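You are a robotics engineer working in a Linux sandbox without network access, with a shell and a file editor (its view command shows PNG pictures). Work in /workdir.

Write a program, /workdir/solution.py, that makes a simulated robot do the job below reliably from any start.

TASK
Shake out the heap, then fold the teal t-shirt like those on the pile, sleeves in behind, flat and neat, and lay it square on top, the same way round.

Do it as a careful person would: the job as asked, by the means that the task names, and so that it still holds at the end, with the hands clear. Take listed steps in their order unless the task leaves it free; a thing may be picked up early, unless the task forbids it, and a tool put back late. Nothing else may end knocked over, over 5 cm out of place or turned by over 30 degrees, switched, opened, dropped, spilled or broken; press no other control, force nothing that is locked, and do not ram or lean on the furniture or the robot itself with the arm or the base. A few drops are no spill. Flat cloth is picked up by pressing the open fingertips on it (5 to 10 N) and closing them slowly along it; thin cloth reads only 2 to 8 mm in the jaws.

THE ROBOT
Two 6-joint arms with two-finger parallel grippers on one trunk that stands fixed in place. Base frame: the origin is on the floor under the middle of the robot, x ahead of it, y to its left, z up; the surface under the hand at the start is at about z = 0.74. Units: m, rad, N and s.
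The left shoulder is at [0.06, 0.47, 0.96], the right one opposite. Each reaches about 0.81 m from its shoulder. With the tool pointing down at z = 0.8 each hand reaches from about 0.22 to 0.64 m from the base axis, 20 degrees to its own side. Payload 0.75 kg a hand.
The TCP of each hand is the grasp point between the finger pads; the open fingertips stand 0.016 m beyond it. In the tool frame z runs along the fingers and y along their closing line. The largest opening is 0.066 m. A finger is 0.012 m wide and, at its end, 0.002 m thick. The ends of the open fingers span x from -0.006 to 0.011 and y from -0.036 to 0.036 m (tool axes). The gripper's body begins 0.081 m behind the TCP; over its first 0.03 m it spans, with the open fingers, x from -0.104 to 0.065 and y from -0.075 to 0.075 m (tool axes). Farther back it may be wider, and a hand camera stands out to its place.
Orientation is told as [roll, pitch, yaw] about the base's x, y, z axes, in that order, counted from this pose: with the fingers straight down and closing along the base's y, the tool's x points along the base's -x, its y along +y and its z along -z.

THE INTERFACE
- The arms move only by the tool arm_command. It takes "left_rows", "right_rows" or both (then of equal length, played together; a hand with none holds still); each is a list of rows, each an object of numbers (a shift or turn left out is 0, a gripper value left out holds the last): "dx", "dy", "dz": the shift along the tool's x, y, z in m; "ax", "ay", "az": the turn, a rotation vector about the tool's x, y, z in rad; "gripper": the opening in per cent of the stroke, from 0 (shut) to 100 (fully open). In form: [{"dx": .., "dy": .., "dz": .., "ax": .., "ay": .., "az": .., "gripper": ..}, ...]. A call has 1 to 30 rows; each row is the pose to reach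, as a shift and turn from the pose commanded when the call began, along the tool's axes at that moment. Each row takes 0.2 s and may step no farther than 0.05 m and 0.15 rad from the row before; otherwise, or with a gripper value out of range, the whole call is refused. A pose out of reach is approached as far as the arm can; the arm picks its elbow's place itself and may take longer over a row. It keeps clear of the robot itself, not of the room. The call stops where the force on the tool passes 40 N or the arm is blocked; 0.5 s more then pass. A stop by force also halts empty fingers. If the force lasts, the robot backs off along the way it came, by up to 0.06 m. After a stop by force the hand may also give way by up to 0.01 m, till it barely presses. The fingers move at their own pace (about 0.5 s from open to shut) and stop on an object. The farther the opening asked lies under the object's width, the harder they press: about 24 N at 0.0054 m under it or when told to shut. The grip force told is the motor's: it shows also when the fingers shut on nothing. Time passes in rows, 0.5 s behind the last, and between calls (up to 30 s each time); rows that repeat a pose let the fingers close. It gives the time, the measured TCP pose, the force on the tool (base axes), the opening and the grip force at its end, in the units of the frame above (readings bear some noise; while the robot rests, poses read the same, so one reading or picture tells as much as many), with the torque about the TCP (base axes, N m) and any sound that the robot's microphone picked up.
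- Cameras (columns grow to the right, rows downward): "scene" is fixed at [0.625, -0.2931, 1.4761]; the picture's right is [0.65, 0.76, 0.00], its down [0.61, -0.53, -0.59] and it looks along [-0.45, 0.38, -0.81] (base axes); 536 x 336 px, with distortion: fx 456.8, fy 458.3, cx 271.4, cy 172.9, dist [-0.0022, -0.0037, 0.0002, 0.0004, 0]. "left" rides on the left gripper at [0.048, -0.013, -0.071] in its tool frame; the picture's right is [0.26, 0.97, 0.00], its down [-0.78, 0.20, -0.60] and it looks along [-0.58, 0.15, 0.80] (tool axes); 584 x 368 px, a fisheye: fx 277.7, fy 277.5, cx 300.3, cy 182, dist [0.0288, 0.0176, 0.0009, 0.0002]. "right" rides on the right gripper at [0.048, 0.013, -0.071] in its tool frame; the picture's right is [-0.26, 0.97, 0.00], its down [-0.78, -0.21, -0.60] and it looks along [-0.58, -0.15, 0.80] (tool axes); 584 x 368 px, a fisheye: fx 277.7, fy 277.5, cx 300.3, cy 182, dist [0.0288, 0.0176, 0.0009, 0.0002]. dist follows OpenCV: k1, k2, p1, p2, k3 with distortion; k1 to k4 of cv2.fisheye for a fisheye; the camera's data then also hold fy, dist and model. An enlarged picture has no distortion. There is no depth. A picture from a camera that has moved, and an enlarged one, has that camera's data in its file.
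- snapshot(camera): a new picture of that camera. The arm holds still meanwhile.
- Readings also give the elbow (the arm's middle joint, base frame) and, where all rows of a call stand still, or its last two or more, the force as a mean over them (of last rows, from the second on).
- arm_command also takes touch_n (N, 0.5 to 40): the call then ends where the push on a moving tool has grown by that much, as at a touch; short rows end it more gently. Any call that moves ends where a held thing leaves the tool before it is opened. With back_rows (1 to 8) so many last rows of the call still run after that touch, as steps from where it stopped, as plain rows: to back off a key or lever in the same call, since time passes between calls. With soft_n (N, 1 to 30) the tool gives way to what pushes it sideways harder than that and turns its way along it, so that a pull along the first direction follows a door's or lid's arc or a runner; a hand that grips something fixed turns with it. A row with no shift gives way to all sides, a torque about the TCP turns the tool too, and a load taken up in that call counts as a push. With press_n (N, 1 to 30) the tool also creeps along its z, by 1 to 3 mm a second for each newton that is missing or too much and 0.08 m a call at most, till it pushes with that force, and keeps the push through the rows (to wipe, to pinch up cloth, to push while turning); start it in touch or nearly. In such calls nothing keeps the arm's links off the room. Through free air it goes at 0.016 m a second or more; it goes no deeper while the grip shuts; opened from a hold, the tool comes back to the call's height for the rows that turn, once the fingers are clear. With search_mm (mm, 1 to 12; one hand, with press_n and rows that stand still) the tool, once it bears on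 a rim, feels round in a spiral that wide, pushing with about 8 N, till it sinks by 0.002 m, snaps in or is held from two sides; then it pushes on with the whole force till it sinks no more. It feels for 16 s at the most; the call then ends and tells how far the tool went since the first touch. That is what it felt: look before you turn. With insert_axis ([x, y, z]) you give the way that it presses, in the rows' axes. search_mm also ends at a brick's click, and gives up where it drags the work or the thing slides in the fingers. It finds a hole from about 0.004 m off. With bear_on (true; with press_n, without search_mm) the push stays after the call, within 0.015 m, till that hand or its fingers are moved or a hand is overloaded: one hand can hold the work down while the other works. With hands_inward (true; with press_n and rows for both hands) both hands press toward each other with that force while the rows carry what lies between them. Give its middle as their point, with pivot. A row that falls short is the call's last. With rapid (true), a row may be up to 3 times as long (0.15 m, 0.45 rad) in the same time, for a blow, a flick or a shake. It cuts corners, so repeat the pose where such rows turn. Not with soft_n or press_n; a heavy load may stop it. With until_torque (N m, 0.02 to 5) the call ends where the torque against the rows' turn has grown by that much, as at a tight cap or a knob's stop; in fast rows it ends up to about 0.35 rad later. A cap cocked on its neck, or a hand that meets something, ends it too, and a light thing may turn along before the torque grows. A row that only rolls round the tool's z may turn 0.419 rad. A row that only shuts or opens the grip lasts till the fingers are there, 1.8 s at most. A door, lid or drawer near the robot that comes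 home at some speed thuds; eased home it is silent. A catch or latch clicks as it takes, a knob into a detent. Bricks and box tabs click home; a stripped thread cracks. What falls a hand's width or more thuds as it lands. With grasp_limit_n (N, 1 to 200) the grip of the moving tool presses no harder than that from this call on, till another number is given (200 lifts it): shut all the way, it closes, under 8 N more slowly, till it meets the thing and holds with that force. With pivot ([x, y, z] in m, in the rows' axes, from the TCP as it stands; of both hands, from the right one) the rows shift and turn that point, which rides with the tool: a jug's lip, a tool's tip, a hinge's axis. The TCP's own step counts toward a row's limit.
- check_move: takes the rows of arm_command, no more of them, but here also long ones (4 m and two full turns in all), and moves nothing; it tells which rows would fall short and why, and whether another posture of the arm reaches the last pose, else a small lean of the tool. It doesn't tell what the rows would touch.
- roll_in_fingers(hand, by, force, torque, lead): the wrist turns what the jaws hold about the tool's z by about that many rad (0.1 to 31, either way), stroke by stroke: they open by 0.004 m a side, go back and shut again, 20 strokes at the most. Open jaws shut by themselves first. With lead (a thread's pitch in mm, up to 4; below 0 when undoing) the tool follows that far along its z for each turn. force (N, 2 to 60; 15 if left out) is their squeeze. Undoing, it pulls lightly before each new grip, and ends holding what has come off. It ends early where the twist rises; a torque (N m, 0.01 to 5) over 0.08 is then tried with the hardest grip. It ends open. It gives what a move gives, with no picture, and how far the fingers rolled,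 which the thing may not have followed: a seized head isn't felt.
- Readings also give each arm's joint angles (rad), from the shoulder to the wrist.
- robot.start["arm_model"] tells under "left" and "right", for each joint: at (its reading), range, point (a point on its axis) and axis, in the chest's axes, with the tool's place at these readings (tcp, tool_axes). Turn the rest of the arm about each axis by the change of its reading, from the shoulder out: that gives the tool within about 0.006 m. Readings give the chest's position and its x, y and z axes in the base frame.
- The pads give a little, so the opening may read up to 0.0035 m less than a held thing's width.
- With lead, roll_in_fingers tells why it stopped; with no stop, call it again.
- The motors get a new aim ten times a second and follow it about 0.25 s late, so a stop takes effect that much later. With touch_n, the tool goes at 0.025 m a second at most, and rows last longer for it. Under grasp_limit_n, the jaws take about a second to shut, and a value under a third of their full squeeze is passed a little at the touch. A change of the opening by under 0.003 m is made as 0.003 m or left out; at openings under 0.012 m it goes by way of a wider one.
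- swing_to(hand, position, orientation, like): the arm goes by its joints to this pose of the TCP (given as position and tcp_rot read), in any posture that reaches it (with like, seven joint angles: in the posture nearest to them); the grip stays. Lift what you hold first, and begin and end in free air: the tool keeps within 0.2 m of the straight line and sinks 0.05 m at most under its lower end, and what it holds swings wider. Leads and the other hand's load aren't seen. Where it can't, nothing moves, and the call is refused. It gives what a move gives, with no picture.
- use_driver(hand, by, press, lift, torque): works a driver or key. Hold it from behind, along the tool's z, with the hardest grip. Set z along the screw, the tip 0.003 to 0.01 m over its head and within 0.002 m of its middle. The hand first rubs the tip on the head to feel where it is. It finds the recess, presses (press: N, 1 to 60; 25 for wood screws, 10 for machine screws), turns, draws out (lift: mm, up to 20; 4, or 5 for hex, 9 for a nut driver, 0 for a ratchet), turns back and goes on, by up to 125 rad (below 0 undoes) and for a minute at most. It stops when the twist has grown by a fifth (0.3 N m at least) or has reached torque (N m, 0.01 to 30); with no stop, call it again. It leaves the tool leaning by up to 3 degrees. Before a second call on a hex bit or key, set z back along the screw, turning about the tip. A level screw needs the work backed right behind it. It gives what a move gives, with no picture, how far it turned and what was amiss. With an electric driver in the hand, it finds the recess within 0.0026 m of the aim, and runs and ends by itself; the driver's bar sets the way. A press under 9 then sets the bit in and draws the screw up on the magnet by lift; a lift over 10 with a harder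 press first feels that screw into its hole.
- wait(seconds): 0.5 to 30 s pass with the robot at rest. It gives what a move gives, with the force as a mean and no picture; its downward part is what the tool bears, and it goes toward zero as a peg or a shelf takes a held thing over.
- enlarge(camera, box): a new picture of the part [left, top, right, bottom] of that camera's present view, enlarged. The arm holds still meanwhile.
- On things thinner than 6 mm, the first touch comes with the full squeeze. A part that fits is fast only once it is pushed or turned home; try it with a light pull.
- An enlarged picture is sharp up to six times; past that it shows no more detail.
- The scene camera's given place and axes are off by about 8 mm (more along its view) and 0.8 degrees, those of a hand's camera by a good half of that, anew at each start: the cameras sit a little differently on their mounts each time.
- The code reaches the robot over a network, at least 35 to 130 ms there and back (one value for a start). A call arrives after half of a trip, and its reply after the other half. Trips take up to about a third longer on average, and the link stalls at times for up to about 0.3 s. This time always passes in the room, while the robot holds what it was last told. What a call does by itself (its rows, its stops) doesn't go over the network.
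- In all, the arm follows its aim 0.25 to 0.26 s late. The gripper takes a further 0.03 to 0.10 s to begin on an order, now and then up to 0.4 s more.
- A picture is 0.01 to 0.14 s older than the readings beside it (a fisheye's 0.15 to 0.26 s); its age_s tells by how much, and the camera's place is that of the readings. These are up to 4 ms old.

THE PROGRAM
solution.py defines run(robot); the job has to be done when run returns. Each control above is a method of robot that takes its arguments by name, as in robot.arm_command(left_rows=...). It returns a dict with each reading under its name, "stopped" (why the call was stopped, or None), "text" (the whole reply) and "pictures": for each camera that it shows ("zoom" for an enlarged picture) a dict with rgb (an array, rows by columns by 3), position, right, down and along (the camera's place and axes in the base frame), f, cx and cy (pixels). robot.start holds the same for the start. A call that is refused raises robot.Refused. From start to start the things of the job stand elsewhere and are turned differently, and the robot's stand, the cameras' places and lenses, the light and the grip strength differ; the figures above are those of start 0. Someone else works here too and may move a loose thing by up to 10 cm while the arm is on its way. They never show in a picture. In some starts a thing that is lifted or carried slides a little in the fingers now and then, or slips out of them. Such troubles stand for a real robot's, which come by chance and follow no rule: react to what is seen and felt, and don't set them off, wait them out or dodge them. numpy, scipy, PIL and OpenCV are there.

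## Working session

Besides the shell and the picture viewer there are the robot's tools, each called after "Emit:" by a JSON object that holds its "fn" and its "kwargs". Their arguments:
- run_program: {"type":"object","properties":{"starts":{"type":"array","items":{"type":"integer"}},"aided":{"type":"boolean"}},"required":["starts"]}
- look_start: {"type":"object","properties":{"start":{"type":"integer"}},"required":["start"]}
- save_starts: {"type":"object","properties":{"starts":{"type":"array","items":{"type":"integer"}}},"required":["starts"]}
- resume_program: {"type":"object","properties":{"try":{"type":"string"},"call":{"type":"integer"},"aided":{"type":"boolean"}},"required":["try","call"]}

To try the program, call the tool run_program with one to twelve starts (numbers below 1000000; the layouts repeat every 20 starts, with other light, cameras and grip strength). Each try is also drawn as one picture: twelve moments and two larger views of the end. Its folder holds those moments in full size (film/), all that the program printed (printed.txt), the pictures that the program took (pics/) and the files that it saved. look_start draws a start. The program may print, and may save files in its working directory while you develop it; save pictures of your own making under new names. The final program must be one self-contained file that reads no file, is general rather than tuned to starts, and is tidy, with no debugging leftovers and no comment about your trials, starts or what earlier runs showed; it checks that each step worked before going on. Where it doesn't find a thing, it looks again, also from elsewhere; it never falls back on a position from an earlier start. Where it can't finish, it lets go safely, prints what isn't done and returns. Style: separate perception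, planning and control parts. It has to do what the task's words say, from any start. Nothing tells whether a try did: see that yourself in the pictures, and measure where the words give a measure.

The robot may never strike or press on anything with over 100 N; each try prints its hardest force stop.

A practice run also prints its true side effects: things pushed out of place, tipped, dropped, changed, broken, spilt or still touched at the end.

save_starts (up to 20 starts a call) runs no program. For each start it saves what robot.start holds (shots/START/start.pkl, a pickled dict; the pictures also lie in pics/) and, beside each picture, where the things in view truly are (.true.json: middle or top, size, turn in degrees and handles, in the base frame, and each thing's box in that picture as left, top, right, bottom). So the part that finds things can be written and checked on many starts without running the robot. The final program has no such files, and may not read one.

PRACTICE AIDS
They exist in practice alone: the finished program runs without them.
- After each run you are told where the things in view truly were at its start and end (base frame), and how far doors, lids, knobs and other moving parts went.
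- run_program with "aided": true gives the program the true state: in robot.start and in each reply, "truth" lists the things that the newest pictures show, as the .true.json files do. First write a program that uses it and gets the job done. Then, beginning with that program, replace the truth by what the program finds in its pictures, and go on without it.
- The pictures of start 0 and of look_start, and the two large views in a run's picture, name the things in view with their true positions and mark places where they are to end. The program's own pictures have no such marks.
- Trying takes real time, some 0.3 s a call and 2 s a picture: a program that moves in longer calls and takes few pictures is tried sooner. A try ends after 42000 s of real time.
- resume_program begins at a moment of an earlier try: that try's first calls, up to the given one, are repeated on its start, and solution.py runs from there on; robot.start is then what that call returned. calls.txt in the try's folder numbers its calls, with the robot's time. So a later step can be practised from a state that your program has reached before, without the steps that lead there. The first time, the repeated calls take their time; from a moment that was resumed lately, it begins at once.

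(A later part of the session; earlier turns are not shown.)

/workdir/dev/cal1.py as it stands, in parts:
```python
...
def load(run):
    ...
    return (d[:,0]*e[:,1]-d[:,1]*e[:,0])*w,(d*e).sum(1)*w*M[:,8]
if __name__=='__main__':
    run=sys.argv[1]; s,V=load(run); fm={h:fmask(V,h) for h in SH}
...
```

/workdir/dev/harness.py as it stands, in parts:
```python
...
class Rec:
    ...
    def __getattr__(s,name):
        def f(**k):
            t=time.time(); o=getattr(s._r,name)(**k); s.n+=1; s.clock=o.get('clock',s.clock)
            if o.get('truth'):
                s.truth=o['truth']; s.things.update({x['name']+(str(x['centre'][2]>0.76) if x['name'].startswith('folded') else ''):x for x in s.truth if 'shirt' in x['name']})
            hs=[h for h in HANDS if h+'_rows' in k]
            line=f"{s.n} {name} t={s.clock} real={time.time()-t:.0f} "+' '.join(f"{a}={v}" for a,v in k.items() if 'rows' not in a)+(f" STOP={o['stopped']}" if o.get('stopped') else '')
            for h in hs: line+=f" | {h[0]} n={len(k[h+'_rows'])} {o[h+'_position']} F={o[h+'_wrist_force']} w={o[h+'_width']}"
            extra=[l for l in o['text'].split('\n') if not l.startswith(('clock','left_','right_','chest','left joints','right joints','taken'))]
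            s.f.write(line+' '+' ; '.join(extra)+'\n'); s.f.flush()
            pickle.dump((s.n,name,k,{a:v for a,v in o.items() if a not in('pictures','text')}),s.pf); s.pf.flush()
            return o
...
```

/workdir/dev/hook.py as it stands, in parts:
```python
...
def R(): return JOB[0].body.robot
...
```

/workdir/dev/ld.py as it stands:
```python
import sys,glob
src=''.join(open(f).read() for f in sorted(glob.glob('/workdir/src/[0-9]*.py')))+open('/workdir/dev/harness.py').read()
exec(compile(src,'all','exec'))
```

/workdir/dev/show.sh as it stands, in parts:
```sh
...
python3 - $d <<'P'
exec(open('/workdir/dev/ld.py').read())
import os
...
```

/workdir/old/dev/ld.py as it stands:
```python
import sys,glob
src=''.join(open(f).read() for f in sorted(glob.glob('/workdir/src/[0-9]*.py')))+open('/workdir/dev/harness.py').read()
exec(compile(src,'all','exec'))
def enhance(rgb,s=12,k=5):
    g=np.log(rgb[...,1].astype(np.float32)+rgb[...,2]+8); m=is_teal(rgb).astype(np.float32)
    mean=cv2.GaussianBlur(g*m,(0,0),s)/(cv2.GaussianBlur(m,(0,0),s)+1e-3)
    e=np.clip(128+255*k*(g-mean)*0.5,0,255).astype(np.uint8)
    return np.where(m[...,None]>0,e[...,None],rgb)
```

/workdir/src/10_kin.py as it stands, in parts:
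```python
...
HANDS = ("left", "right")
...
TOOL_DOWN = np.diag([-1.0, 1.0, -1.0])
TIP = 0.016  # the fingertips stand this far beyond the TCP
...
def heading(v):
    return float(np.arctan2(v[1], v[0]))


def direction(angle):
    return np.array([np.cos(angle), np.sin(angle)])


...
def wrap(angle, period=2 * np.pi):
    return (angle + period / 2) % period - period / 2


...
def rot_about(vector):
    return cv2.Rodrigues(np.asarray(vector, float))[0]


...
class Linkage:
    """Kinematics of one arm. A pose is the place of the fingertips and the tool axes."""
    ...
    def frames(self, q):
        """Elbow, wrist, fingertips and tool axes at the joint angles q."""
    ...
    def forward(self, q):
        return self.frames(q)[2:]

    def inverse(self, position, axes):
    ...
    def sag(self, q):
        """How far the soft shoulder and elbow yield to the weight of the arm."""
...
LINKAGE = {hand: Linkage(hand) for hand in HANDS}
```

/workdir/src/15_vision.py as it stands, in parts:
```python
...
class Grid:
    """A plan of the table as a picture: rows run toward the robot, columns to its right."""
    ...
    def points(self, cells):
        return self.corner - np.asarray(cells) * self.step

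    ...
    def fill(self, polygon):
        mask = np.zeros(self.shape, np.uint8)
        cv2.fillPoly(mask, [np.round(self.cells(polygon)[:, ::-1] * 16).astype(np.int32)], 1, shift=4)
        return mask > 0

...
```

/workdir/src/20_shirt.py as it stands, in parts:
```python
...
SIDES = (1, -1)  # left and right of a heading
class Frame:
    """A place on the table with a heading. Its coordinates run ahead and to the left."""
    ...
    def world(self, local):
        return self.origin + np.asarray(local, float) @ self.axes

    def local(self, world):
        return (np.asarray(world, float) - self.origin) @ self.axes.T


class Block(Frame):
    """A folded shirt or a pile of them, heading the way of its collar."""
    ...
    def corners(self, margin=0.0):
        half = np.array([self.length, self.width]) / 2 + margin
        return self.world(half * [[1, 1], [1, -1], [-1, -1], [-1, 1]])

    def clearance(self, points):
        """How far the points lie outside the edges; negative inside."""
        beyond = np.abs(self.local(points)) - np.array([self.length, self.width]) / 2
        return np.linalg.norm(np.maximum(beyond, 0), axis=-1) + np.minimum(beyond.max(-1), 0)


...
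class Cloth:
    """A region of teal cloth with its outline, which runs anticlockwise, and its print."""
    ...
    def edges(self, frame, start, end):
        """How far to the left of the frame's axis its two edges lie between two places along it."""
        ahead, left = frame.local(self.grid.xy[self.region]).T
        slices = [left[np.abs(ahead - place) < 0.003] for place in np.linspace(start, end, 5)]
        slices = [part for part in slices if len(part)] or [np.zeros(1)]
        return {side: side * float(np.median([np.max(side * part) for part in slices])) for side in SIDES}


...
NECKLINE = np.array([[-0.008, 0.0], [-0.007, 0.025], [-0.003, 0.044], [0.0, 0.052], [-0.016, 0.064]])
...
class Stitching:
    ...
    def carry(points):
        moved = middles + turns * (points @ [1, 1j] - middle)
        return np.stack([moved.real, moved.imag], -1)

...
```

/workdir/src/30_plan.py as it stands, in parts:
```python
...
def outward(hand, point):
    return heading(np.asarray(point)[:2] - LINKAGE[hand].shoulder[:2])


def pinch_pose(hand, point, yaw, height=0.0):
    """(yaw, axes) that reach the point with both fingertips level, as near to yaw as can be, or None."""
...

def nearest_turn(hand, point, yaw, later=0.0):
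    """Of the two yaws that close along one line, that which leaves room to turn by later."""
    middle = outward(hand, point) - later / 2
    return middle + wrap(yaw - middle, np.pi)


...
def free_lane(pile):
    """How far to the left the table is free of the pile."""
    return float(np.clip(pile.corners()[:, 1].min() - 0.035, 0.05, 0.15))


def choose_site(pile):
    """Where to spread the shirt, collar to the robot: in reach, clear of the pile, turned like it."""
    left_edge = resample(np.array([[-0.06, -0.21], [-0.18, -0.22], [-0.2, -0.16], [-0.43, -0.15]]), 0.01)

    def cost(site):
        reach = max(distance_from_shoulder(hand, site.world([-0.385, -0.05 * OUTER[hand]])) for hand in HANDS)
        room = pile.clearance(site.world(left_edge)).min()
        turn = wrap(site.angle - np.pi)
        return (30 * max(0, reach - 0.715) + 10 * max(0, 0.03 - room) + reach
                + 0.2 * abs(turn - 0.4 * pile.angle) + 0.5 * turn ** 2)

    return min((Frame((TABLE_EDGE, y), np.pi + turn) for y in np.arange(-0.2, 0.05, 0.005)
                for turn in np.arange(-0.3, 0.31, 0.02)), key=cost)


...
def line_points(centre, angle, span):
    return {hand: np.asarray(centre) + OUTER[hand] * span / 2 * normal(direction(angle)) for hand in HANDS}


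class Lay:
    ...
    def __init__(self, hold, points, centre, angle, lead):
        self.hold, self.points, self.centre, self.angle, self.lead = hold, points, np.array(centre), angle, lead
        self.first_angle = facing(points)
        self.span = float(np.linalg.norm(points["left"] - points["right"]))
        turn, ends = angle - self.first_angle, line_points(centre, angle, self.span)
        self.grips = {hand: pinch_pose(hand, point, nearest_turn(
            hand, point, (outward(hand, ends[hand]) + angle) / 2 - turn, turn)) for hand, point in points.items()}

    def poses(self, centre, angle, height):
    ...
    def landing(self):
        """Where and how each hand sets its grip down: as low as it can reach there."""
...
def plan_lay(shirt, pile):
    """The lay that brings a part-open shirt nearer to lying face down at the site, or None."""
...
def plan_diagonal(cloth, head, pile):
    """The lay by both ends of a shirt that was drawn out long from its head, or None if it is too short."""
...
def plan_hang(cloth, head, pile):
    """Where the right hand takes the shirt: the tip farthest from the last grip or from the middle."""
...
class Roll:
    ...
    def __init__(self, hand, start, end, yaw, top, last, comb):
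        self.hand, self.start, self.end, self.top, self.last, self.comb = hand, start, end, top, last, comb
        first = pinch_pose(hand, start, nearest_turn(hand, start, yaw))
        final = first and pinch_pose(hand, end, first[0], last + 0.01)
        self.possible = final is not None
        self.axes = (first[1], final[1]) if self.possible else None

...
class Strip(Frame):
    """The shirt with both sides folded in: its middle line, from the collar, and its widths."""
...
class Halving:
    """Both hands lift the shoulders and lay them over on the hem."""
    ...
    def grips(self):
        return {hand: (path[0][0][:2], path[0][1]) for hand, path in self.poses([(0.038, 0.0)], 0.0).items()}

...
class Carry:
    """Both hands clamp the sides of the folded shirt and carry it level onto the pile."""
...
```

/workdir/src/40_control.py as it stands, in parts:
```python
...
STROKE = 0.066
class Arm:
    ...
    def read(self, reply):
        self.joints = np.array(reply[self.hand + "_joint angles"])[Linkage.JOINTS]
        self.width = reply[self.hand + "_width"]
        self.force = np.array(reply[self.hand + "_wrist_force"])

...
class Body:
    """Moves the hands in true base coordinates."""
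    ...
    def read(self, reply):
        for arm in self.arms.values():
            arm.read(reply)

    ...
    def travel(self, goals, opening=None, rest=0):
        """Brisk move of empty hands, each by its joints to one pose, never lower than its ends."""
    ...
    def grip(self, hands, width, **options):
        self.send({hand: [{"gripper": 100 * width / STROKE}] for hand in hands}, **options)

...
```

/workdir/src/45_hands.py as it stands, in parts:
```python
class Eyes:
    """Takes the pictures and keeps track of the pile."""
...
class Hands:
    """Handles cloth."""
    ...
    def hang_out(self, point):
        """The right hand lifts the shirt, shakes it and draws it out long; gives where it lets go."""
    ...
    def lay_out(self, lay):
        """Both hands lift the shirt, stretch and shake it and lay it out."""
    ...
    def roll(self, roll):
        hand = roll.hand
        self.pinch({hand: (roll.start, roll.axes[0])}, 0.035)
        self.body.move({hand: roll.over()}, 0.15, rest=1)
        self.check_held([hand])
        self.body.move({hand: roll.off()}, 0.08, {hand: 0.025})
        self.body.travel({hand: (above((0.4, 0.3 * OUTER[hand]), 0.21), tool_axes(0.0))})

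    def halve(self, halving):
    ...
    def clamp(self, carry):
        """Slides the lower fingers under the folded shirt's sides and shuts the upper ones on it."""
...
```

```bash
        self.body.move({hand: carry.withdrawal(hand, 1.0) for hand in hands}, 0.08, {hand: 0.04 for hand in hands})

    def let_go(self):
        """Lowers whatever is held to the table, opens the fingers and lifts them clear."""
        arms = self.body.arms
        for arm in arms.values():
            arm.guess_command()
        holding = [hand for hand, arm in arms.items() if 0.0007 < arm.width < 0.02 and arm.tip()[2] > TABLE_Z + 0.12]
        if holding:
            middle = np.mean([arms[hand].tip() for hand in holding], 0)
            shift = above((0.45, -0.12), 0.1) - middle
            with contextlib.suppress(Trouble):
                if len(holding) == 1:
                    self.body.travel({hand: parked(hand) for hand in HANDS if hand not in holding})
                self.body.move({hand: [(arms[hand].tip() + shift, None)] for hand in holding})
        self.body.grip(HANDS, 0.04)
        with contextlib.suppress(Trouble):
            self.body.move({hand: [(arm.tip() + 0.08 * UP, None)] for hand, arm in arms.items()})
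E
cat > src/50_job.py <<'E'


# ======================================================================================
# The job
# ======================================================================================

class Job:
    def __init__(self, robot):
        self.body = Body(robot)
        self.eyes, self.hands = Eyes(self.body), Hands(self.body)
        self.head = None  # where the shirt was let go after it hung from one hand
        self.hangs = 0  # how often in a row it hung so
        self.lays = []  # the holds of the two-handed lays since then

    def open_further(self, shirt):
        """One more lay or shake, as the way the shirt lies allows."""
        pile = self.eyes.pile
        lay = plan_lay(shirt, pile) if (self.hangs or self.lays) and len(self.lays) < 8 else None
        if lay is None and self.hangs >= 2:
            lay = plan_diagonal(shirt.cloth, self.head, pile)
        if lay and all(lay.grips.values()):
            self.head, self.hangs = None, 0
            self.lays.append(lay.hold)
            self.hands.lay_out(lay)
            return
        point = plan_hang(shirt.cloth, self.head, pile)
        if point is None:
            raise Trouble("the shirt is out of reach")
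        self.head, self.lays = None, []
        self.head = self.hands.hang_out(point)
        self.hangs += 1

    def spread(self):
        """Shakes the shirt out and lays it face down, collar to the robot; gives the look at it."""
        for _ in range(16):
            shirt = Shirt(*self.eyes.look())
            if self.lays[-1:] == ["hem"] and shirt.is_smooth():
                return shirt
            try:
                self.open_further(shirt)
            except Trouble:
                self.hands.let_go()
        raise Trouble("the shirt does not lie flat")

    def fold_sides(self, shirt):
        """Folds the sleeves and the flanks onto the back; gives the strip that results."""
        cloth = shirt.cloth
        for plan in (plan_sleeve, plan_flank):
            for side in SIDES:
                roll = plan(cloth, shirt.flat, side, self.eyes.pile)
                if roll is None:
                    raise Trouble("a side of the shirt is out of reach")
                self.hands.roll(roll)
            cloth = self.eyes.look(0.008)[1]
        return Strip(cloth, shirt.flat)

    def fold_in_half(self, strip):
        self.hands.halve(Halving(strip))
        cloth = self.eyes.look(0.02)[1]
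        return cloth, cloth.as_block(-strip.axes[0])

    def stack(self, cloth, packet):
        carry = Carry(cloth, packet, self.eyes.pile)
        self.hands.clamp(carry)
        self.hands.carry(carry)
        pile = self.eyes.pile
        views = self.eyes.overlook()
        self.eyes.close_up(views, pile.corners(0.04), pile.height + 0.02)

    def do(self):
        self.eyes.calibrate()
        self.stack(*self.fold_in_half(self.fold_sides(self.spread())))


def run(robot):
    job = Job(robot)
    try:
        job.do()
    except Trouble as trouble:
        job.hands.let_go()
        print(f"Not done: {trouble}.")
E
sed -i 's/^import cv2$/import contextlib\n\nimport cv2/; /cKDTree/d' src/10_kin.py
cat > dev/hook.py <<'E'


# ---- development hooks ----
import resource
JOB=[None]
def _wrap(cls,name,before=None,after=None):
    f=getattr(cls,name)
    def g(self,*a,**k):
        if before: before(self,*a,**k)
        o=f(self,*a,**k)
        if after: after(self,o,*a,**k)
        return o
    setattr(cls,name,g)
def R(): return JOB[0].body.robot
def r3(x): return np.round(np.array(x,float),3).tolist()
def save_state():
    j=JOB[0]; r=j.body.robot
    pickle.dump({'arms':{h:{k:v for k,v in a.__dict__.items() if k!='linkage'} for h,a in j.body.arms.items()},'clear':j.eyes.clear,'pile':j.eyes.pile and j.eyes.pile.__dict__,
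        'job':{k:v for k,v in j.__dict__.items() if k not in('body','eyes','hands')},'keep':KEEP},open(f'state_{r.n}.pkl','wb'))
KEEP={}
def load_job(robot,run,n):
    d=pickle.load(open(f'/workdir/runs/{run}/state_{n}.pkl','rb')); j=Job.__new__(Job); b=j.body=Body.__new__(Body); b.robot=Rec(robot,n); b.arms={h:Arm(h) for h in HANDS}
    for h in HANDS: b.arms[h].__dict__.update(d['arms'][h])
    j.eyes,j.hands=Eyes(b),Hands(b); j.eyes.clear=d['clear']; j.eyes.pile=Block.__new__(Block); j.eyes.pile.__dict__.update(d['pile']); j.__dict__.update(d['job']); KEEP.update(d['keep']); JOB[0]=j; return j
def _closeup(self,o,views,outline,height,pile=None):
    r=R(); V,c=o; t=r.shirt() or {}; p=self.pile
    pickle.dump(([v.__dict__ for v in V],list(r.things.values()),dict(wide=[v.__dict__ for v in views],outline=outline,height=height,pile=p.__dict__,on_pile=pile is None)),open(f'views_{r.n:03d}.pkl','wb'))
    r.note('LOOK',r.n,'area',c and round(c.area,4),'pile',r3([*p.origin,np.degrees(p.angle),p.length,p.width,p.height]),'truth',[t.get(k) for k in('lies_open','top_z','neck')],[(x['centre'][:2],x['yaw']) for k,x in r.things.items() if k.startswith('folded')],'rss',resource.getrusage(0).ru_maxrss//1024)
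    save_state()
_wrap(Eyes,'close_up',after=_closeup)
_wrap(Eyes,'calibrate',after=lambda s,o:R().note('CAL',o,[r3(a.offsets) for a in s.body.arms.values()]))
_wrap(Shirt,'__init__',after=lambda s,o,*a:JOB[0] and R().note('SHIRT flat',s.lies_flat,'hem',s.shows_hem,'yoke',s.shows_yoke,'up',s.face_up,'smooth',s.is_smooth(),'score',round(s.yoke.score,2),r3(list(s.yoke.terms.values())),r3(s.yoke.origin),'met',r3(list(s.flat.met.values())),round(s.flat.seams,2),round(s.flat.hem_width,3),r3([*s.flat.origin,s.flat.angle])))
_wrap(Strip,'__init__',after=lambda s,o,*a:JOB[0] and R().note('STRIP',{k:r3(list(v.values())) for k,v in s.edges.items()},r3(list(s.widths.values())),round(s.length,3)))
_wrap(Hands,'lay_out',before=lambda s,l:R().note('LAY',l.hold,{h:r3(p) for h,p in l.points.items()},r3([l.first_angle,l.angle,l.lead,*l.centre]),r3([g[0] for g in l.grips.values()])),after=lambda s,o,l:R().note('span',round(l.span,3)))
_wrap(Hands,'hang_out',before=lambda s,p:R().note('HANG',r3(p)))
_wrap(Hands,'roll',before=lambda s,l:R().note('ROLL',l.hand,r3(l.start),r3(l.end)))
_wrap(Hands,'halve',before=lambda s,l:R().note('HALVE',l.half))
_wrap(Hands,'clamp',before=lambda s,c:R().note('CLAMP packet',r3([*c.packet.origin,np.degrees(c.packet.angle),c.packet.length,c.packet.width]),'share',c.share,c.toward,c.first_tilt,c.last_tilt,[r3(c.edges[h]) for h in HANDS]))
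_wrap(Hands,'pinch',after=lambda s,o,g,*a:R().note('pinched',[(r3(s.body.arms[h].tip()),r3(s.body.arms[h].force),s.body.arms[h].width) for h in g]))
_wrap(Hands,'let_go',before=lambda s:R().note('TROUBLE',traceback.format_exc().strip().split('\n')[-1]))
_wrap(Job,'__init__',after=lambda s,o,r:JOB.__setitem__(0,s))
_wrap(Job,'fold_sides',before=lambda s,sh:KEEP.update(flat=(sh.flat.origin,sh.flat.angle)))
_run=run
def run(robot):
    r=Rec(robot)
    try: _run(r)
    except Exception: r.note('CRASH',traceback.format_exc()); raise
    r.note('END',r.clock,list(r.things.values()))
E
python3 - <<'E'
p='/workdir/dev/harness.py'; s=open(p).read()
s=s.replace("s.pf=open('log.pkl','wb')","s.pf=open('log.pkl','wb'); s.things={}")
s=s.replace("            if o.get('truth'): s.truth=o['truth']\n","            if o.get('truth'):\n                s.truth=o['truth']; s.things.update({x['name']+(str(x['centre'][2]>0.76) if x['name'].startswith('folded') else ''):x for x in s.truth if 'shirt' in x['name']})\n")
s=s.replace("""        for t in s.truth or []:
            if t['name']=='teal t-shirt': return t""","        return s.things.get('teal t-shirt')")
s=s.replace("""    L,t=pickle.load(open(path,'rb')); out=[]
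    for d in L: v=View.__new__(View); v.__dict__.update(d); out.append(v)
    return out,t""","""    D=pickle.load(open(path,'rb')); return mk_views(D[0]),D[1]
def mk_views(L):
    out=[]
    for d in L: v=View.__new__(View); v.__dict__.update(d); out.append(v)
    return out
def load_look(path):
    L,t,x=pickle.load(open(path,'rb')); V=mk_views(L); p=Block.__new__(Block); p.__dict__.update(x['pile']); lo,hi=x['outline'].min(0)-0.025,x['outline'].max(0)+0.025
    c=find_cloth(V,Grid((lo[0],hi[0]),(lo[1],hi[1]),0.001),x['height'],None if x['on_pile'] else p); x['wide']=mk_views(x['wide'])
    return V,c,p,next((a for a in t if a['name']=='teal t-shirt'),None),x""")
open(p,'w').write(s)
E
cat > dev/b.sh <<'E'
#!/bin/bash
cd /workdir; cat src/[0-9]*.py dev/harness.py dev/hook.py $1 > solution.py; python3 -m py_compile solution.py && echo built
E
dev/b.sh
```

```text
built
```

```bash
cd /workdir; cat > dev/mock.py <<'E'
exec(open('/workdir/dev/ld.py').read())
PILES=[]
for s in range(20):
    for cam in ('scene','left'):
        P=[x for x in json.load(open(glob.glob(f'/workdir/shots/{s}/pics/*{cam}*.true.json')[0]))['things'] if x['name'].startswith('folded')]
        if P: break
    p=max(P,key=lambda x:x['centre'][2]); a=np.radians(p['yaw']+90); PILES.append(Block(np.array(p['centre'][:2])-0.004*direction(a),a,0.213,0.176,0.036))
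class Mock:
    Refused=RuntimeError
    def __init__(s):
        s.cmd={h:LINKAGE[h].forward(Eyes.OVERLOOK[h]) for h in HANDS}; s.w={h:0.066 for h in HANDS}; s.bad=[]; s.t=0; s.start=s.reply(); s.tag=''
    def true(s,h):
        q=LINKAGE[h].inverse(*s.cmd[h]); return q+LINKAGE[h].sag(q)
    def reply(s):
        o={'stopped':None,'text':''}
        for h in HANDS:
            o[h+'_joint angles']=np.insert(s.true(h),2,0); o[h+'_width']=max(s.w[h],0.003); o[h+'_wrist_force']=[0,0,0]
        return o
    def arm_command(s,**k):
        H=[h for h in HANDS if h+'_rows' in k]; o=dict(s.cmd); n=len(k[H[0]+'_rows']); s.t+=0.2*n+0.6
        for i in range(2 if 'touch_n' in k else n):
            for h in H:
                r=k[h+'_rows'][i]; p,R=o[h]; R2=R@rot_about([r.get(a,0.) for a in('ax','ay','az')]); q0=s.true(h)
                s.cmd[h]=(p-TIP*R[:,2]+R@[r.get(a,0.) for a in('dx','dy','dz')]+TIP*R2[:,2],R2)
                if 'gripper' in r: s.w[h]=r['gripper']*STROKE/100
                q=LINKAGE[h].inverse(*s.cmd[h]); miss=np.linalg.norm(LINKAGE[h].forward(q)[0]-s.cmd[h][0])
                if miss>0.002 or np.any(q<Linkage.LOW-[0.2,0,0.3,0.1,0.1,0.1]) or np.any(q>Linkage.HIGH+0.06): s.bad.append((s.tag,h,'reach',s.cmd[h][0].round(3),q.round(2),round(miss,3)))
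                if np.abs(s.true(h)-q0).max()>(0.9 if k.get('rapid') else 0.5): s.bad.append((s.tag,h,'jump',s.cmd[h][0].round(3),(s.true(h)-q0).round(2)))
            F={h:LINKAGE[h].frames(s.true(h)) for h in HANDS}
            S={h:np.vstack([np.linspace(F[h][0],F[h][1],8),np.linspace(F[h][1],F[h][2]-0.1*F[h][3][:,2],4)]) for h in HANDS}
            d=np.linalg.norm(S['left'][:,None]-S['right'][None],axis=-1).min()
            if d<0.15: s.bad.append((s.tag,'both','near',round(d,3)))
        return s.reply()
def poly_cloth(P,step=0.002):
    g=Grid((P[:,0].min()-0.03,P[:,0].max()+0.03),(P[:,1].min()-0.03,P[:,1].max()+0.03),step); m=g.fill(P); return Cloth(g,m,m)
def sym(P): P=np.array(P); return np.vstack([P,P[::-1]*[1,-1]])
FLAT=sym(list(NECKLINE)+[[-0.046,0.132],[-0.075,0.18],[-0.185,0.195],[-0.185,0.155],[-0.43,0.14]])
STRIP=sym(list(NECKLINE)+[[-0.03,0.09],[-0.22,0.098],[-0.43,0.085]])
class S: pass
def fake_shirt(frame,up,hem=True):
    s=S(); s.cloth=poly_cloth(frame.world(FLAT)); s.face_up=up; s.shows_hem=hem; s.lies_flat=s.shows_yoke=True; s.flat=s.yoke=frame
    frame.hem=[frame.world([-0.414,0.12*k]) for k in SIDES]; frame.shoulders=[frame.world([-0.055,0.118*k]) for k in SIDES]; return s
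def trial(tag,f):
    m=Mock(); m.tag=tag; b=Body(m); H=Hands(b); f(H); b.travel({h:LINKAGE[h].forward(Eyes.OVERLOOK[h]) for h in HANDS})
    seen=set()
    for x in m.bad:
        if x[1:3] not in seen: seen.add(x[1:3]); print('   BAD',sum(y[1:3]==x[1:3] for y in m.bad),*x)
    return m.t
if __name__=='__main__':
  for i,pile in enumerate(PILES):
    t0=time.time(); site=choose_site(pile); sh=fake_shirt(Frame(site.origin-[0.005,0],site.angle),False); T=0
    for plan in (plan_sleeve,plan_flank):
        for side in SIDES:
            r=plan(sh.cloth,sh.flat,side,pile)
            if r is None: print('   NONE',plan.__name__,side); continue
            T+=trial(plan.__name__,lambda H:H.roll(r))
    v=sh.flat.local(r.start)[0]
    st=Strip(poly_cloth(site.world(STRIP)),site); T+=trial('halve',lambda H:H.halve(Halving(st)))
    pk=Block(site.world([-0.26,0]),site.angle-np.pi,0.22,0.185); c=Carry(poly_cloth(pk.corners()),pk,pile); T+=trial('carry',lambda H:(H.clamp(c),H.carry(c)))
    l=plan_lay(sh,pile); T+=trial('hem',lambda H:H.lay_out(l))
    print(i,pile.origin,round(np.degrees(pile.angle)),'site',site.origin,round(np.degrees(wrap(site.angle-np.pi))),'room',round(pile.clearance(sh.cloth.outline).min(),3),'flank',round(v,3),l.hold,'left',round((1-c.share)*np.linalg.norm(pile.origin-pk.origin),3),c.edges['right'],round(c.toward['right'],2),c.last_tilt['right'],c.first_tilt['left'],round(T),round(time.time()-t0,1))
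E
python3 dev/mock.py 2>&1 | cut -c1-220
```

```text
0 [0.407 0.291] 15 site [ 0.235 -0.08 ] 7 room 0.057 flank -0.39 hem left -0.0 [-0.03  -0.093] 1.05 1.0 0.78 92 0.8
1 [0.45  0.252] 8 site [ 0.235 -0.14 ] 14 room 0.057 flank -0.39 hem left -0.0 [-0.015 -0.093] 1.2 0.9 0.78 92 0.8
2 [0.475 0.264] -17 site [ 0.235 -0.075] 7 room 0.039 flank -0.39 hem left -0.0 [-0.015 -0.093] 1.5 1.0 0.66 91 0.8
3 [0.47  0.241] 25 site [ 0.235 -0.12 ] 11 room 0.039 flank -0.39 hem left -0.0 [-0.045 -0.094] 0.9 0.9 0.66 91 0.7
4 [0.428 0.276] 19 site [ 0.235 -0.13 ] 13 room 0.059 flank -0.39 hem left -0.0 [-0.03  -0.092] 0.9 1.0 0.78 92 0.8
5 [0.471 0.277] -4 site [ 0.235 -0.075] 7 room 0.055 flank -0.39 hem left -0.0 [-0.045 -0.093] 1.35 1.0 0.66 91 0.8
6 [0.465 0.288] -3 site [ 0.235 -0.06 ] 5 room 0.055 flank -0.39 hem left -0.0 [-0.06  -0.093] 1.35 1.0 0.66 91 0.8
7 [0.418 0.252] -11 site [ 0.235 -0.11 ] 10 room 0.054 flank -0.39 hem left -0.0 [-0.015 -0.093] 1.5 0.8 0.66 92 0.8
8 [0.433 0.272] -14 site [ 0.235 -0.08 ] 7 room 0.056 flank -0.39 hem left -0.0 [-0.015 -0.093] 1.5 0.8 0.66 91 0.8
9 [0.388 0.261] 5 site [ 0.235 -0.11 ] 10 room 0.057 flank -0.39 hem left -0.0 [-0.015 -0.093] 1.5 0.8 0.78 92 0.8
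10 [0.45  0.281] 31 site [ 0.235 -0.1  ] 13 room 0.042 flank -0.39 hem left 0.013 [-0.06  -0.093] 0.9 1.0 0.66 95 0.7
11 [0.412 0.29 ] 13 site [ 0.235 -0.08 ] 7 room 0.058 flank -0.39 hem left -0.0 [-0.03  -0.093] 1.05 1.0 0.78 91 0.8
12 [0.442 0.287] -4 site [ 0.235 -0.065] 6 room 0.055 flank -0.39 hem left -0.0 [-0.03  -0.093] 1.35 1.0 0.66 91 0.8
13 [0.425 0.279] -15 site [ 0.235 -0.075] 7 room 0.056 flank -0.39 hem left -0.0 [-0.015 -0.093] 1.5 0.9 0.66 91 0.8
14 [0.407 0.251] 8 site [ 0.235 -0.13 ] 13 room 0.057 flank -0.39 hem left -0.0 [-0.015 -0.093] 1.5 0.9 0.78 92 0.8
15 [0.469 0.253] -16 site [ 0.235 -0.09 ] 8 room 0.037 flank -0.39 hem left -0.0 [-0.015 -0.094] 1.5 0.8 0.66 91 0.8
16 [0.422 0.276] -22 site [ 0.235 -0.08 ] 7 room 0.053 flank -0.39 hem left -0.0 [-0.015 -0.093] 1.5 0.8 0.66 92 0.8
17 [0.473 0.298] -9 site [ 0.235 -0.04 ] 2 room 0.057 flank -0.39 hem left 0.026 [-0.03  -0.092] 1.35 1.0 0.66 95 0.7
18 [0.45  0.282] 25 site [ 0.235 -0.11 ] 13 room 0.045 flank -0.39 hem left -0.0 [-0.06  -0.093] 0.9 1.0 0.66 92 0.7
19 [0.471 0.303] 0 site [ 0.235 -0.05 ] 5 room 0.056 flank -0.39 hem left 0.033 [-0.03  -0.092] 1.2 1.0 0.78 94 0.7
```

```bash
cd /workdir; sed -i 's/Frame((TABLE_EDGE, y), np.pi + turn)/Frame((TABLE_EDGE + 0.05 * abs(turn), y), np.pi + turn)/' src/30_plan.py; cat > /tmp/a.py <<'E'
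__name__='x'; exec(open('/workdir/dev/mock.py').read())
for i in (3,19,16):
    pile=PILES[i]; print('pile',i,free_lane(pile)); y=free_lane(pile)
    c=poly_cloth(np.array([[0.42,-0.52],[0.48,-0.2],[0.42,-0.03],[0.35,-0.2]]))
    print('hang',trial('hang',lambda H:H.hang_out(plan_hang(c,np.array([0.42,-0.5]),pile))))
    l=plan_diagonal(c,np.array([0.42,-0.5]),pile); print('diag',trial('diag',lambda H:H.lay_out(l)))
    for name,o,a,hem in (('cuffR',(0.42,y-0.36),-2.3,0),('cuffL',(0.42,y-0.12),2.3,0),('Q',(0.4,0.09),1.5,1),('F',(0.66,-0.05),0.1,1),('N',(0.24,-0.08),3.25,1)):
        for up in (True,False):
            sh=fake_shirt(Frame(o,a),up,hem); l=plan_lay(sh,pile)
            if l is None: print(name,up,None,sh.flat.shoulders); continue
            print(name,up,l.hold,np.array([l.first_angle,l.angle,l.lead]),np.array([g[0] for g in l.grips.values()]),[(p[0],round(heading(-p[1][:,0]),2)) for p in l.landing().values()]); trial(name,lambda H:H.lay_out(l))
E
python3 /tmp/a.py 2>&1 | cut -c1-200
```

```text
pile 3 0.08154559681842752
hang 17.799999999999997
diag 19.4
cuffR True shoulders [0.842 1.5   1.   ] [-0.755  0.503] [(array([0.282, 0.04 , 0.737]), -0.1), (array([0.518, 0.023, 0.737]), 1.16)]
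cuffR False shoulders [ 0.842  0.26  -1.   ] [-0.768  1.077] [(array([ 0.266, -0.003,  0.737]), -1.35), (array([ 0.327, -0.231,  0.737]), 0.5)]
cuffL True shoulders [-0.842  1.5    1.   ] [-1.388 -1.18 ] [(array([0.282, 0.04 , 0.737]), 0.95), (array([0.518, 0.023, 0.737]), 1.16)]
cuffL False shoulders [-0.842  0.26  -1.   ] [-1.402 -0.606] [(array([ 0.266, -0.003,  0.737]), -0.3), (array([ 0.327, -0.231,  0.737]), 0.5)]
Q True shoulders [1.5  0.26 1.  ] [1.063 1.469] [(array([0.604, 0.087, 0.737]), -0.18), (array([ 0.665, -0.141,  0.737]), 0.23)]
Q False shoulders [-1.642  0.26  -1.   ] [-1.752  1.735] [(array([ 0.266, -0.003,  0.737]), 0.15), (array([ 0.327, -0.231,  0.737]), -2.65)]
   BAD 25 Q right reach [ 0.452 -0.239  1.227] [ 0.53  0.31  0.54  0.01  1.91 -3.09] 0.0
   BAD 2 Q right jump [ 0.459 -0.266  1.222] [-0.03 -0.01  0.02  0.01 -0.01  6.26]
F True hem [0.071 0.26  1.   ] [-0.359  0.187] [(array([0.615, 0.091, 0.737]), -0.17), (array([ 0.677, -0.14 ,  0.737]), 0.38)]
F False shoulders [0.1 1.5 1. ] [-1.197 -0.239] [(array([0.282, 0.04 , 0.737]), 0.2), (array([0.518, 0.023, 0.737]), 1.16)]
N True shoulders [0.108 1.5   1.   ] [-1.188 -0.23 ] [(array([0.282, 0.04 , 0.737]), 0.2), (array([0.518, 0.023, 0.737]), 1.16)]
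N False hem [0.108 0.26  1.   ] [-0.32   0.224] [(array([0.615, 0.092, 0.737]), -0.17), (array([ 0.677, -0.14 ,  0.737]), 0.38)]
pile 19 0.15
hang 17.799999999999997
diag 19.599999999999998
cuffR True shoulders [0.842 1.5   1.   ] [-0.451  0.507] [(array([0.282, 0.048, 0.737]), 0.21), (array([0.518, 0.032, 0.737]), 1.17)]
cuffR False shoulders [ 0.842  0.08  -1.   ] [-0.182  1.256] [(array([0.279, 0.072, 0.737]), -0.94), (array([ 0.298, -0.164,  0.737]), 0.49)]
cuffL True shoulders [-0.842  1.5    1.   ] [-1.684 -1.176] [(array([0.282, 0.048, 0.737]), 0.66), (array([0.518, 0.032, 0.737]), 1.17)]
cuffL False shoulders [-0.842  0.08  -1.   ] [-1.415 -0.427] [(array([0.279, 0.072, 0.737]), -0.49), (array([ 0.298, -0.164,  0.737]), 0.49)]
Q True shoulders [1.5  0.08 1.  ] [1.171 1.569] [(array([0.628, 0.1  , 0.737]), -0.25), (array([ 0.647, -0.136,  0.737]), 0.15)]
Q False shoulders [-1.642  0.08  -1.   ] [-1.765 -1.227] [(array([0.279, 0.072, 0.737]), -0.04), (array([ 0.298, -0.164,  0.737]), 0.49)]
F True hem [0.071 0.08  1.   ] [-0.252  0.285] [(array([0.64 , 0.102, 0.737]), -0.24), (array([ 0.659, -0.136,  0.737]), 0.29)]
F False shoulders [0.1 1.5 1. ] [-1.193 -0.234] [(array([0.282, 0.048, 0.737]), 0.21), (array([0.518, 0.032, 0.737]), 1.17)]
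N True shoulders [0.108 1.5   1.   ] [-1.184 -0.226] [(array([0.282, 0.048, 0.737]), 0.21), (array([0.518, 0.032, 0.737]), 1.17)]
N False hem [0.108 0.08  1.   ] [-0.214  0.322] [(array([0.64 , 0.103, 0.737]), -0.24), (array([ 0.659, -0.137,  0.737]), 0.29)]
pile 16 0.12001064497299177
hang 17.799999999999997
diag 19.4
cuffR True shoulders [0.842 1.5   1.   ] [-0.451  0.507] [(array([0.282, 0.048, 0.737]), 0.21), (array([0.518, 0.032, 0.737]), 1.17)]
cuffR False shoulders [ 0.842  0.14  -1.   ] [-0.38   1.195] [(array([0.275, 0.044, 0.737]), -1.08), (array([ 0.308, -0.19 ,  0.737]), 0.49)]
cuffL True shoulders [-0.842  1.5    1.   ] [-1.534 -1.176] [(array([0.282, 0.048, 0.737]), 0.81), (array([0.518, 0.032, 0.737]), 1.17)]
cuffL False shoulders [-0.842  0.14  -1.   ] [-1.463 -0.488] [(array([0.275, 0.044, 0.737]), -0.48), (array([ 0.308, -0.19 ,  0.737]), 0.49)]
Q True shoulders [1.5  0.14 1.  ] [1.134 1.533] [(array([0.622, 0.093, 0.737]), -0.23), (array([ 0.655, -0.141,  0.737]), 0.17)]
Q False shoulders [-1.642  0.14  -1.   ] [-1.663 -1.288] [(array([0.275, 0.044, 0.737]), 0.12), (array([ 0.308, -0.19 ,  0.737]), 0.49)]
F True hem [0.071 0.14  1.   ] [-0.289  0.249] [(array([0.633, 0.096, 0.737]), -0.22), (array([ 0.667, -0.141,  0.737]), 0.32)]
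F False shoulders [0.1 1.5 1. ] [-1.193 -0.234] [(array([0.282, 0.048, 0.737]), 0.21), (array([0.518, 0.032, 0.737]), 1.17)]
N True shoulders [0.108 1.5   1.   ] [-1.184 -0.226] [(array([0.282, 0.048, 0.737]), 0.21), (array([0.518, 0.032, 0.737]), 1.17)]
N False hem [0.108 0.14  1.   ] [-0.25   0.287] [(array([0.633, 0.096, 0.737]), -0.22), (array([ 0.667, -0.141,  0.737]), 0.32)]
```

```bash
cd /workdir; python3 - <<'E'
p='src/30_plan.py'; s=open(p).read()
s=s.replace('''        turn, ends = angle - self.first_angle, line_points(centre, angle, self.span)
        self.grips = {hand: pinch_pose(hand, point, nearest_turn(
            hand, point, (outward(hand, ends[hand]) + angle) / 2 - turn, turn)) for hand, point in points.items()}
''','''        ends = line_points(centre, angle, self.span)
        self.grips = {hand: grip_for_turn(hand, points[hand], ends[hand], angle - self.first_angle) for hand in HANDS}
''')
s=s.replace('''def nearest_turn(hand, point, yaw, later=0.0):
    """Of the two yaws that close along one line, that which leaves room to turn by later."""
    middle = outward(hand, point) - later / 2
    return middle + wrap(yaw - middle, np.pi)
''','''def grip_for_turn(hand, start, end, turn):
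    """The pinch at start that can be turned and set down at end with the least twist and strain."""
    def cost(grip):
        last = pinch_pose(hand, end, grip[0] + turn) or (outward(hand, end), TOOL_DOWN)
        wrists = np.array([grip[0] - outward(hand, start), last[0] - outward(hand, end)])
        leans = np.arccos(np.clip([-grip[1][2, 2], -last[1][2, 2]], -1, 1))
        return abs(last[0] - grip[0] - turn) + 0.3 * leans.sum() + 0.12 * wrists @ wrists

    grips = (pinch_pose(hand, start, outward(hand, start) + yaw) for yaw in np.arange(-1.8, 1.9, 0.3))
    return min(filter(None, grips), key=cost, default=None)
''')
s=s.replace("pinch_pose(hand, start, nearest_turn(hand, start, yaw))","pinch_pose(hand, start, wrap(yaw, np.pi))")
open(p,'w').write(s)
E
time python3 /tmp/a.py 2>&1 | cut -c1-200 | head -42
```

```text
pile 3 0.08154559681842752
hang 17.799999999999997
diag 19.4
cuffR True shoulders [0.842 1.5   1.   ] [-1.415  0.308] [(array([0.282, 0.04 , 0.737]), -0.76), (array([0.518, 0.023, 0.737]), 0.97)]
cuffR False shoulders [ 0.842  0.26  -1.   ] [-0.815  0.908] [(array([ 0.266, -0.003,  0.737]), -1.4), (array([ 0.327, -0.231,  0.737]), 0.33)]
cuffL True shoulders [-0.842  1.5    1.   ] [-1.371 -1.009] [(array([0.282, 0.04 , 0.737]), 0.97), (array([0.518, 0.023, 0.737]), 1.33)]
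cuffL False shoulders [-0.842  0.26  -1.   ] [-1.071  0.191] [(array([ 0.266, -0.003,  0.737]), 0.03), (array([ 0.327, -0.231,  0.737]), 1.29)]
Q True shoulders [1.5  0.26 1.  ] [0.102 1.431] [(array([0.604, 0.087, 0.737]), -1.14), (array([ 0.665, -0.141,  0.737]), 0.19)]
Q False shoulders [-1.642  0.26  -1.   ] [-1.674 -0.031] [(array([ 0.266, -0.003,  0.737]), 0.23), (array([ 0.327, -0.231,  0.737]), 1.87)]
F True hem [0.071 0.26  1.   ] [-0.878  0.614] [(array([0.615, 0.091, 0.737]), -0.69), (array([ 0.677, -0.14 ,  0.737]), 0.8)]
F False shoulders [0.1 1.5 1. ] [-1.253 -0.11 ] [(array([0.282, 0.04 , 0.737]), 0.15), (array([0.518, 0.023, 0.737]), 1.29)]
N True shoulders [0.108 1.5   1.   ] [-1.691 -0.055] [(array([0.282, 0.04 , 0.737]), -0.3), (array([0.518, 0.023, 0.737]), 1.34)]
N False hem [0.108 0.26  1.   ] [-0.588  0.481] [(array([0.615, 0.092, 0.737]), -0.44), (array([ 0.677, -0.14 ,  0.737]), 0.63)]
pile 19 0.15
hang 17.799999999999997
diag 19.599999999999998
cuffR True shoulders [0.842 1.5   1.   ] [-1.367  0.13 ] [(array([0.282, 0.048, 0.737]), -0.71), (array([0.518, 0.032, 0.737]), 0.79)]
cuffR False shoulders [ 0.842  0.08  -1.   ] [-0.767  1.03 ] [(array([0.279, 0.072, 0.737]), -1.53), (array([ 0.298, -0.164,  0.737]), 0.27)]
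cuffL True shoulders [-0.842  1.5    1.   ] [-1.593 -0.911] [(array([0.282, 0.048, 0.737]), 0.75), (array([0.518, 0.032, 0.737]), 1.43)]
cuffL False shoulders [-0.842  0.08  -1.   ] [-1.293  0.289] [(array([0.279, 0.072, 0.737]), -0.37), (array([ 0.298, -0.164,  0.737]), 1.21)]
Q True shoulders [1.5  0.08 1.  ] [0.402 1.431] [(array([0.628, 0.1  , 0.737]), -1.02), (array([ 0.647, -0.136,  0.737]), 0.01)]
Q False shoulders [-1.642  0.08  -1.   ] [-1.374  0.269] [(array([0.279, 0.072, 0.737]), 0.35), (array([ 0.298, -0.164,  0.737]), 1.99)]
F True hem [0.071 0.08  1.   ] [-0.878  0.614] [(array([0.64 , 0.102, 0.737]), -0.87), (array([ 0.659, -0.136,  0.737]), 0.62)]
F False shoulders [0.1 1.5 1. ] [-1.253 -0.11 ] [(array([0.282, 0.048, 0.737]), 0.15), (array([0.518, 0.032, 0.737]), 1.29)]
N True shoulders [0.108 1.5   1.   ] [-1.691 -0.055] [(array([0.282, 0.048, 0.737]), -0.3), (array([0.518, 0.032, 0.737]), 1.34)]
N False hem [0.108 0.08  1.   ] [-0.588  0.481] [(array([0.64 , 0.103, 0.737]), -0.62), (array([ 0.659, -0.137,  0.737]), 0.45)]
pile 16 0.12001064497299177
hang 17.799999999999997
diag 19.4
cuffR True shoulders [0.842 1.5   1.   ] [-1.389  0.078] [(array([0.282, 0.048, 0.737]), -0.73), (array([0.518, 0.032, 0.737]), 0.74)]
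cuffR False shoulders [ 0.842  0.14  -1.   ] [-0.789  0.978] [(array([0.275, 0.044, 0.737]), -1.49), (array([ 0.308, -0.19 ,  0.737]), 0.28)]
cuffL True shoulders [-0.842  1.5    1.   ] [-1.628 -0.951] [(array([0.282, 0.048, 0.737]), 0.71), (array([0.518, 0.032, 0.737]), 1.39)]
cuffL False shoulders [-0.842  0.14  -1.   ] [-1.328  0.249] [(array([0.275, 0.044, 0.737]), -0.35), (array([ 0.308, -0.19 ,  0.737]), 1.23)]
Q True shoulders [1.5  0.14 1.  ] [0.102 1.431] [(array([0.622, 0.093, 0.737]), -1.26), (array([ 0.655, -0.141,  0.737]), 0.07)]
Q False shoulders [-1.642  0.14  -1.   ] [-1.374 -0.031] [(array([0.275, 0.044, 0.737]), 0.41), (array([ 0.308, -0.19 ,  0.737]), 1.75)]
F True hem [0.071 0.14  1.   ] [-0.878  0.614] [(array([0.633, 0.096, 0.737]), -0.81), (array([ 0.667, -0.141,  0.737]), 0.68)]
F False shoulders [0.1 1.5 1. ] [-1.253 -0.11 ] [(array([0.282, 0.048, 0.737]), 0.15), (array([0.518, 0.032, 0.737]), 1.29)]
N True shoulders [0.108 1.5   1.   ] [-1.691 -0.055] [(array([0.282, 0.048, 0.737]), -0.3), (array([0.518, 0.032, 0.737]), 1.34)]
N False hem [0.108 0.14  1.   ] [-0.588  0.481] [(array([0.633, 0.096, 0.737]), -0.56), (array([ 0.667, -0.141,  0.737]), 0.51)]
real	0m11.491s
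user	0m11.661s
sys	0m0.036s
```

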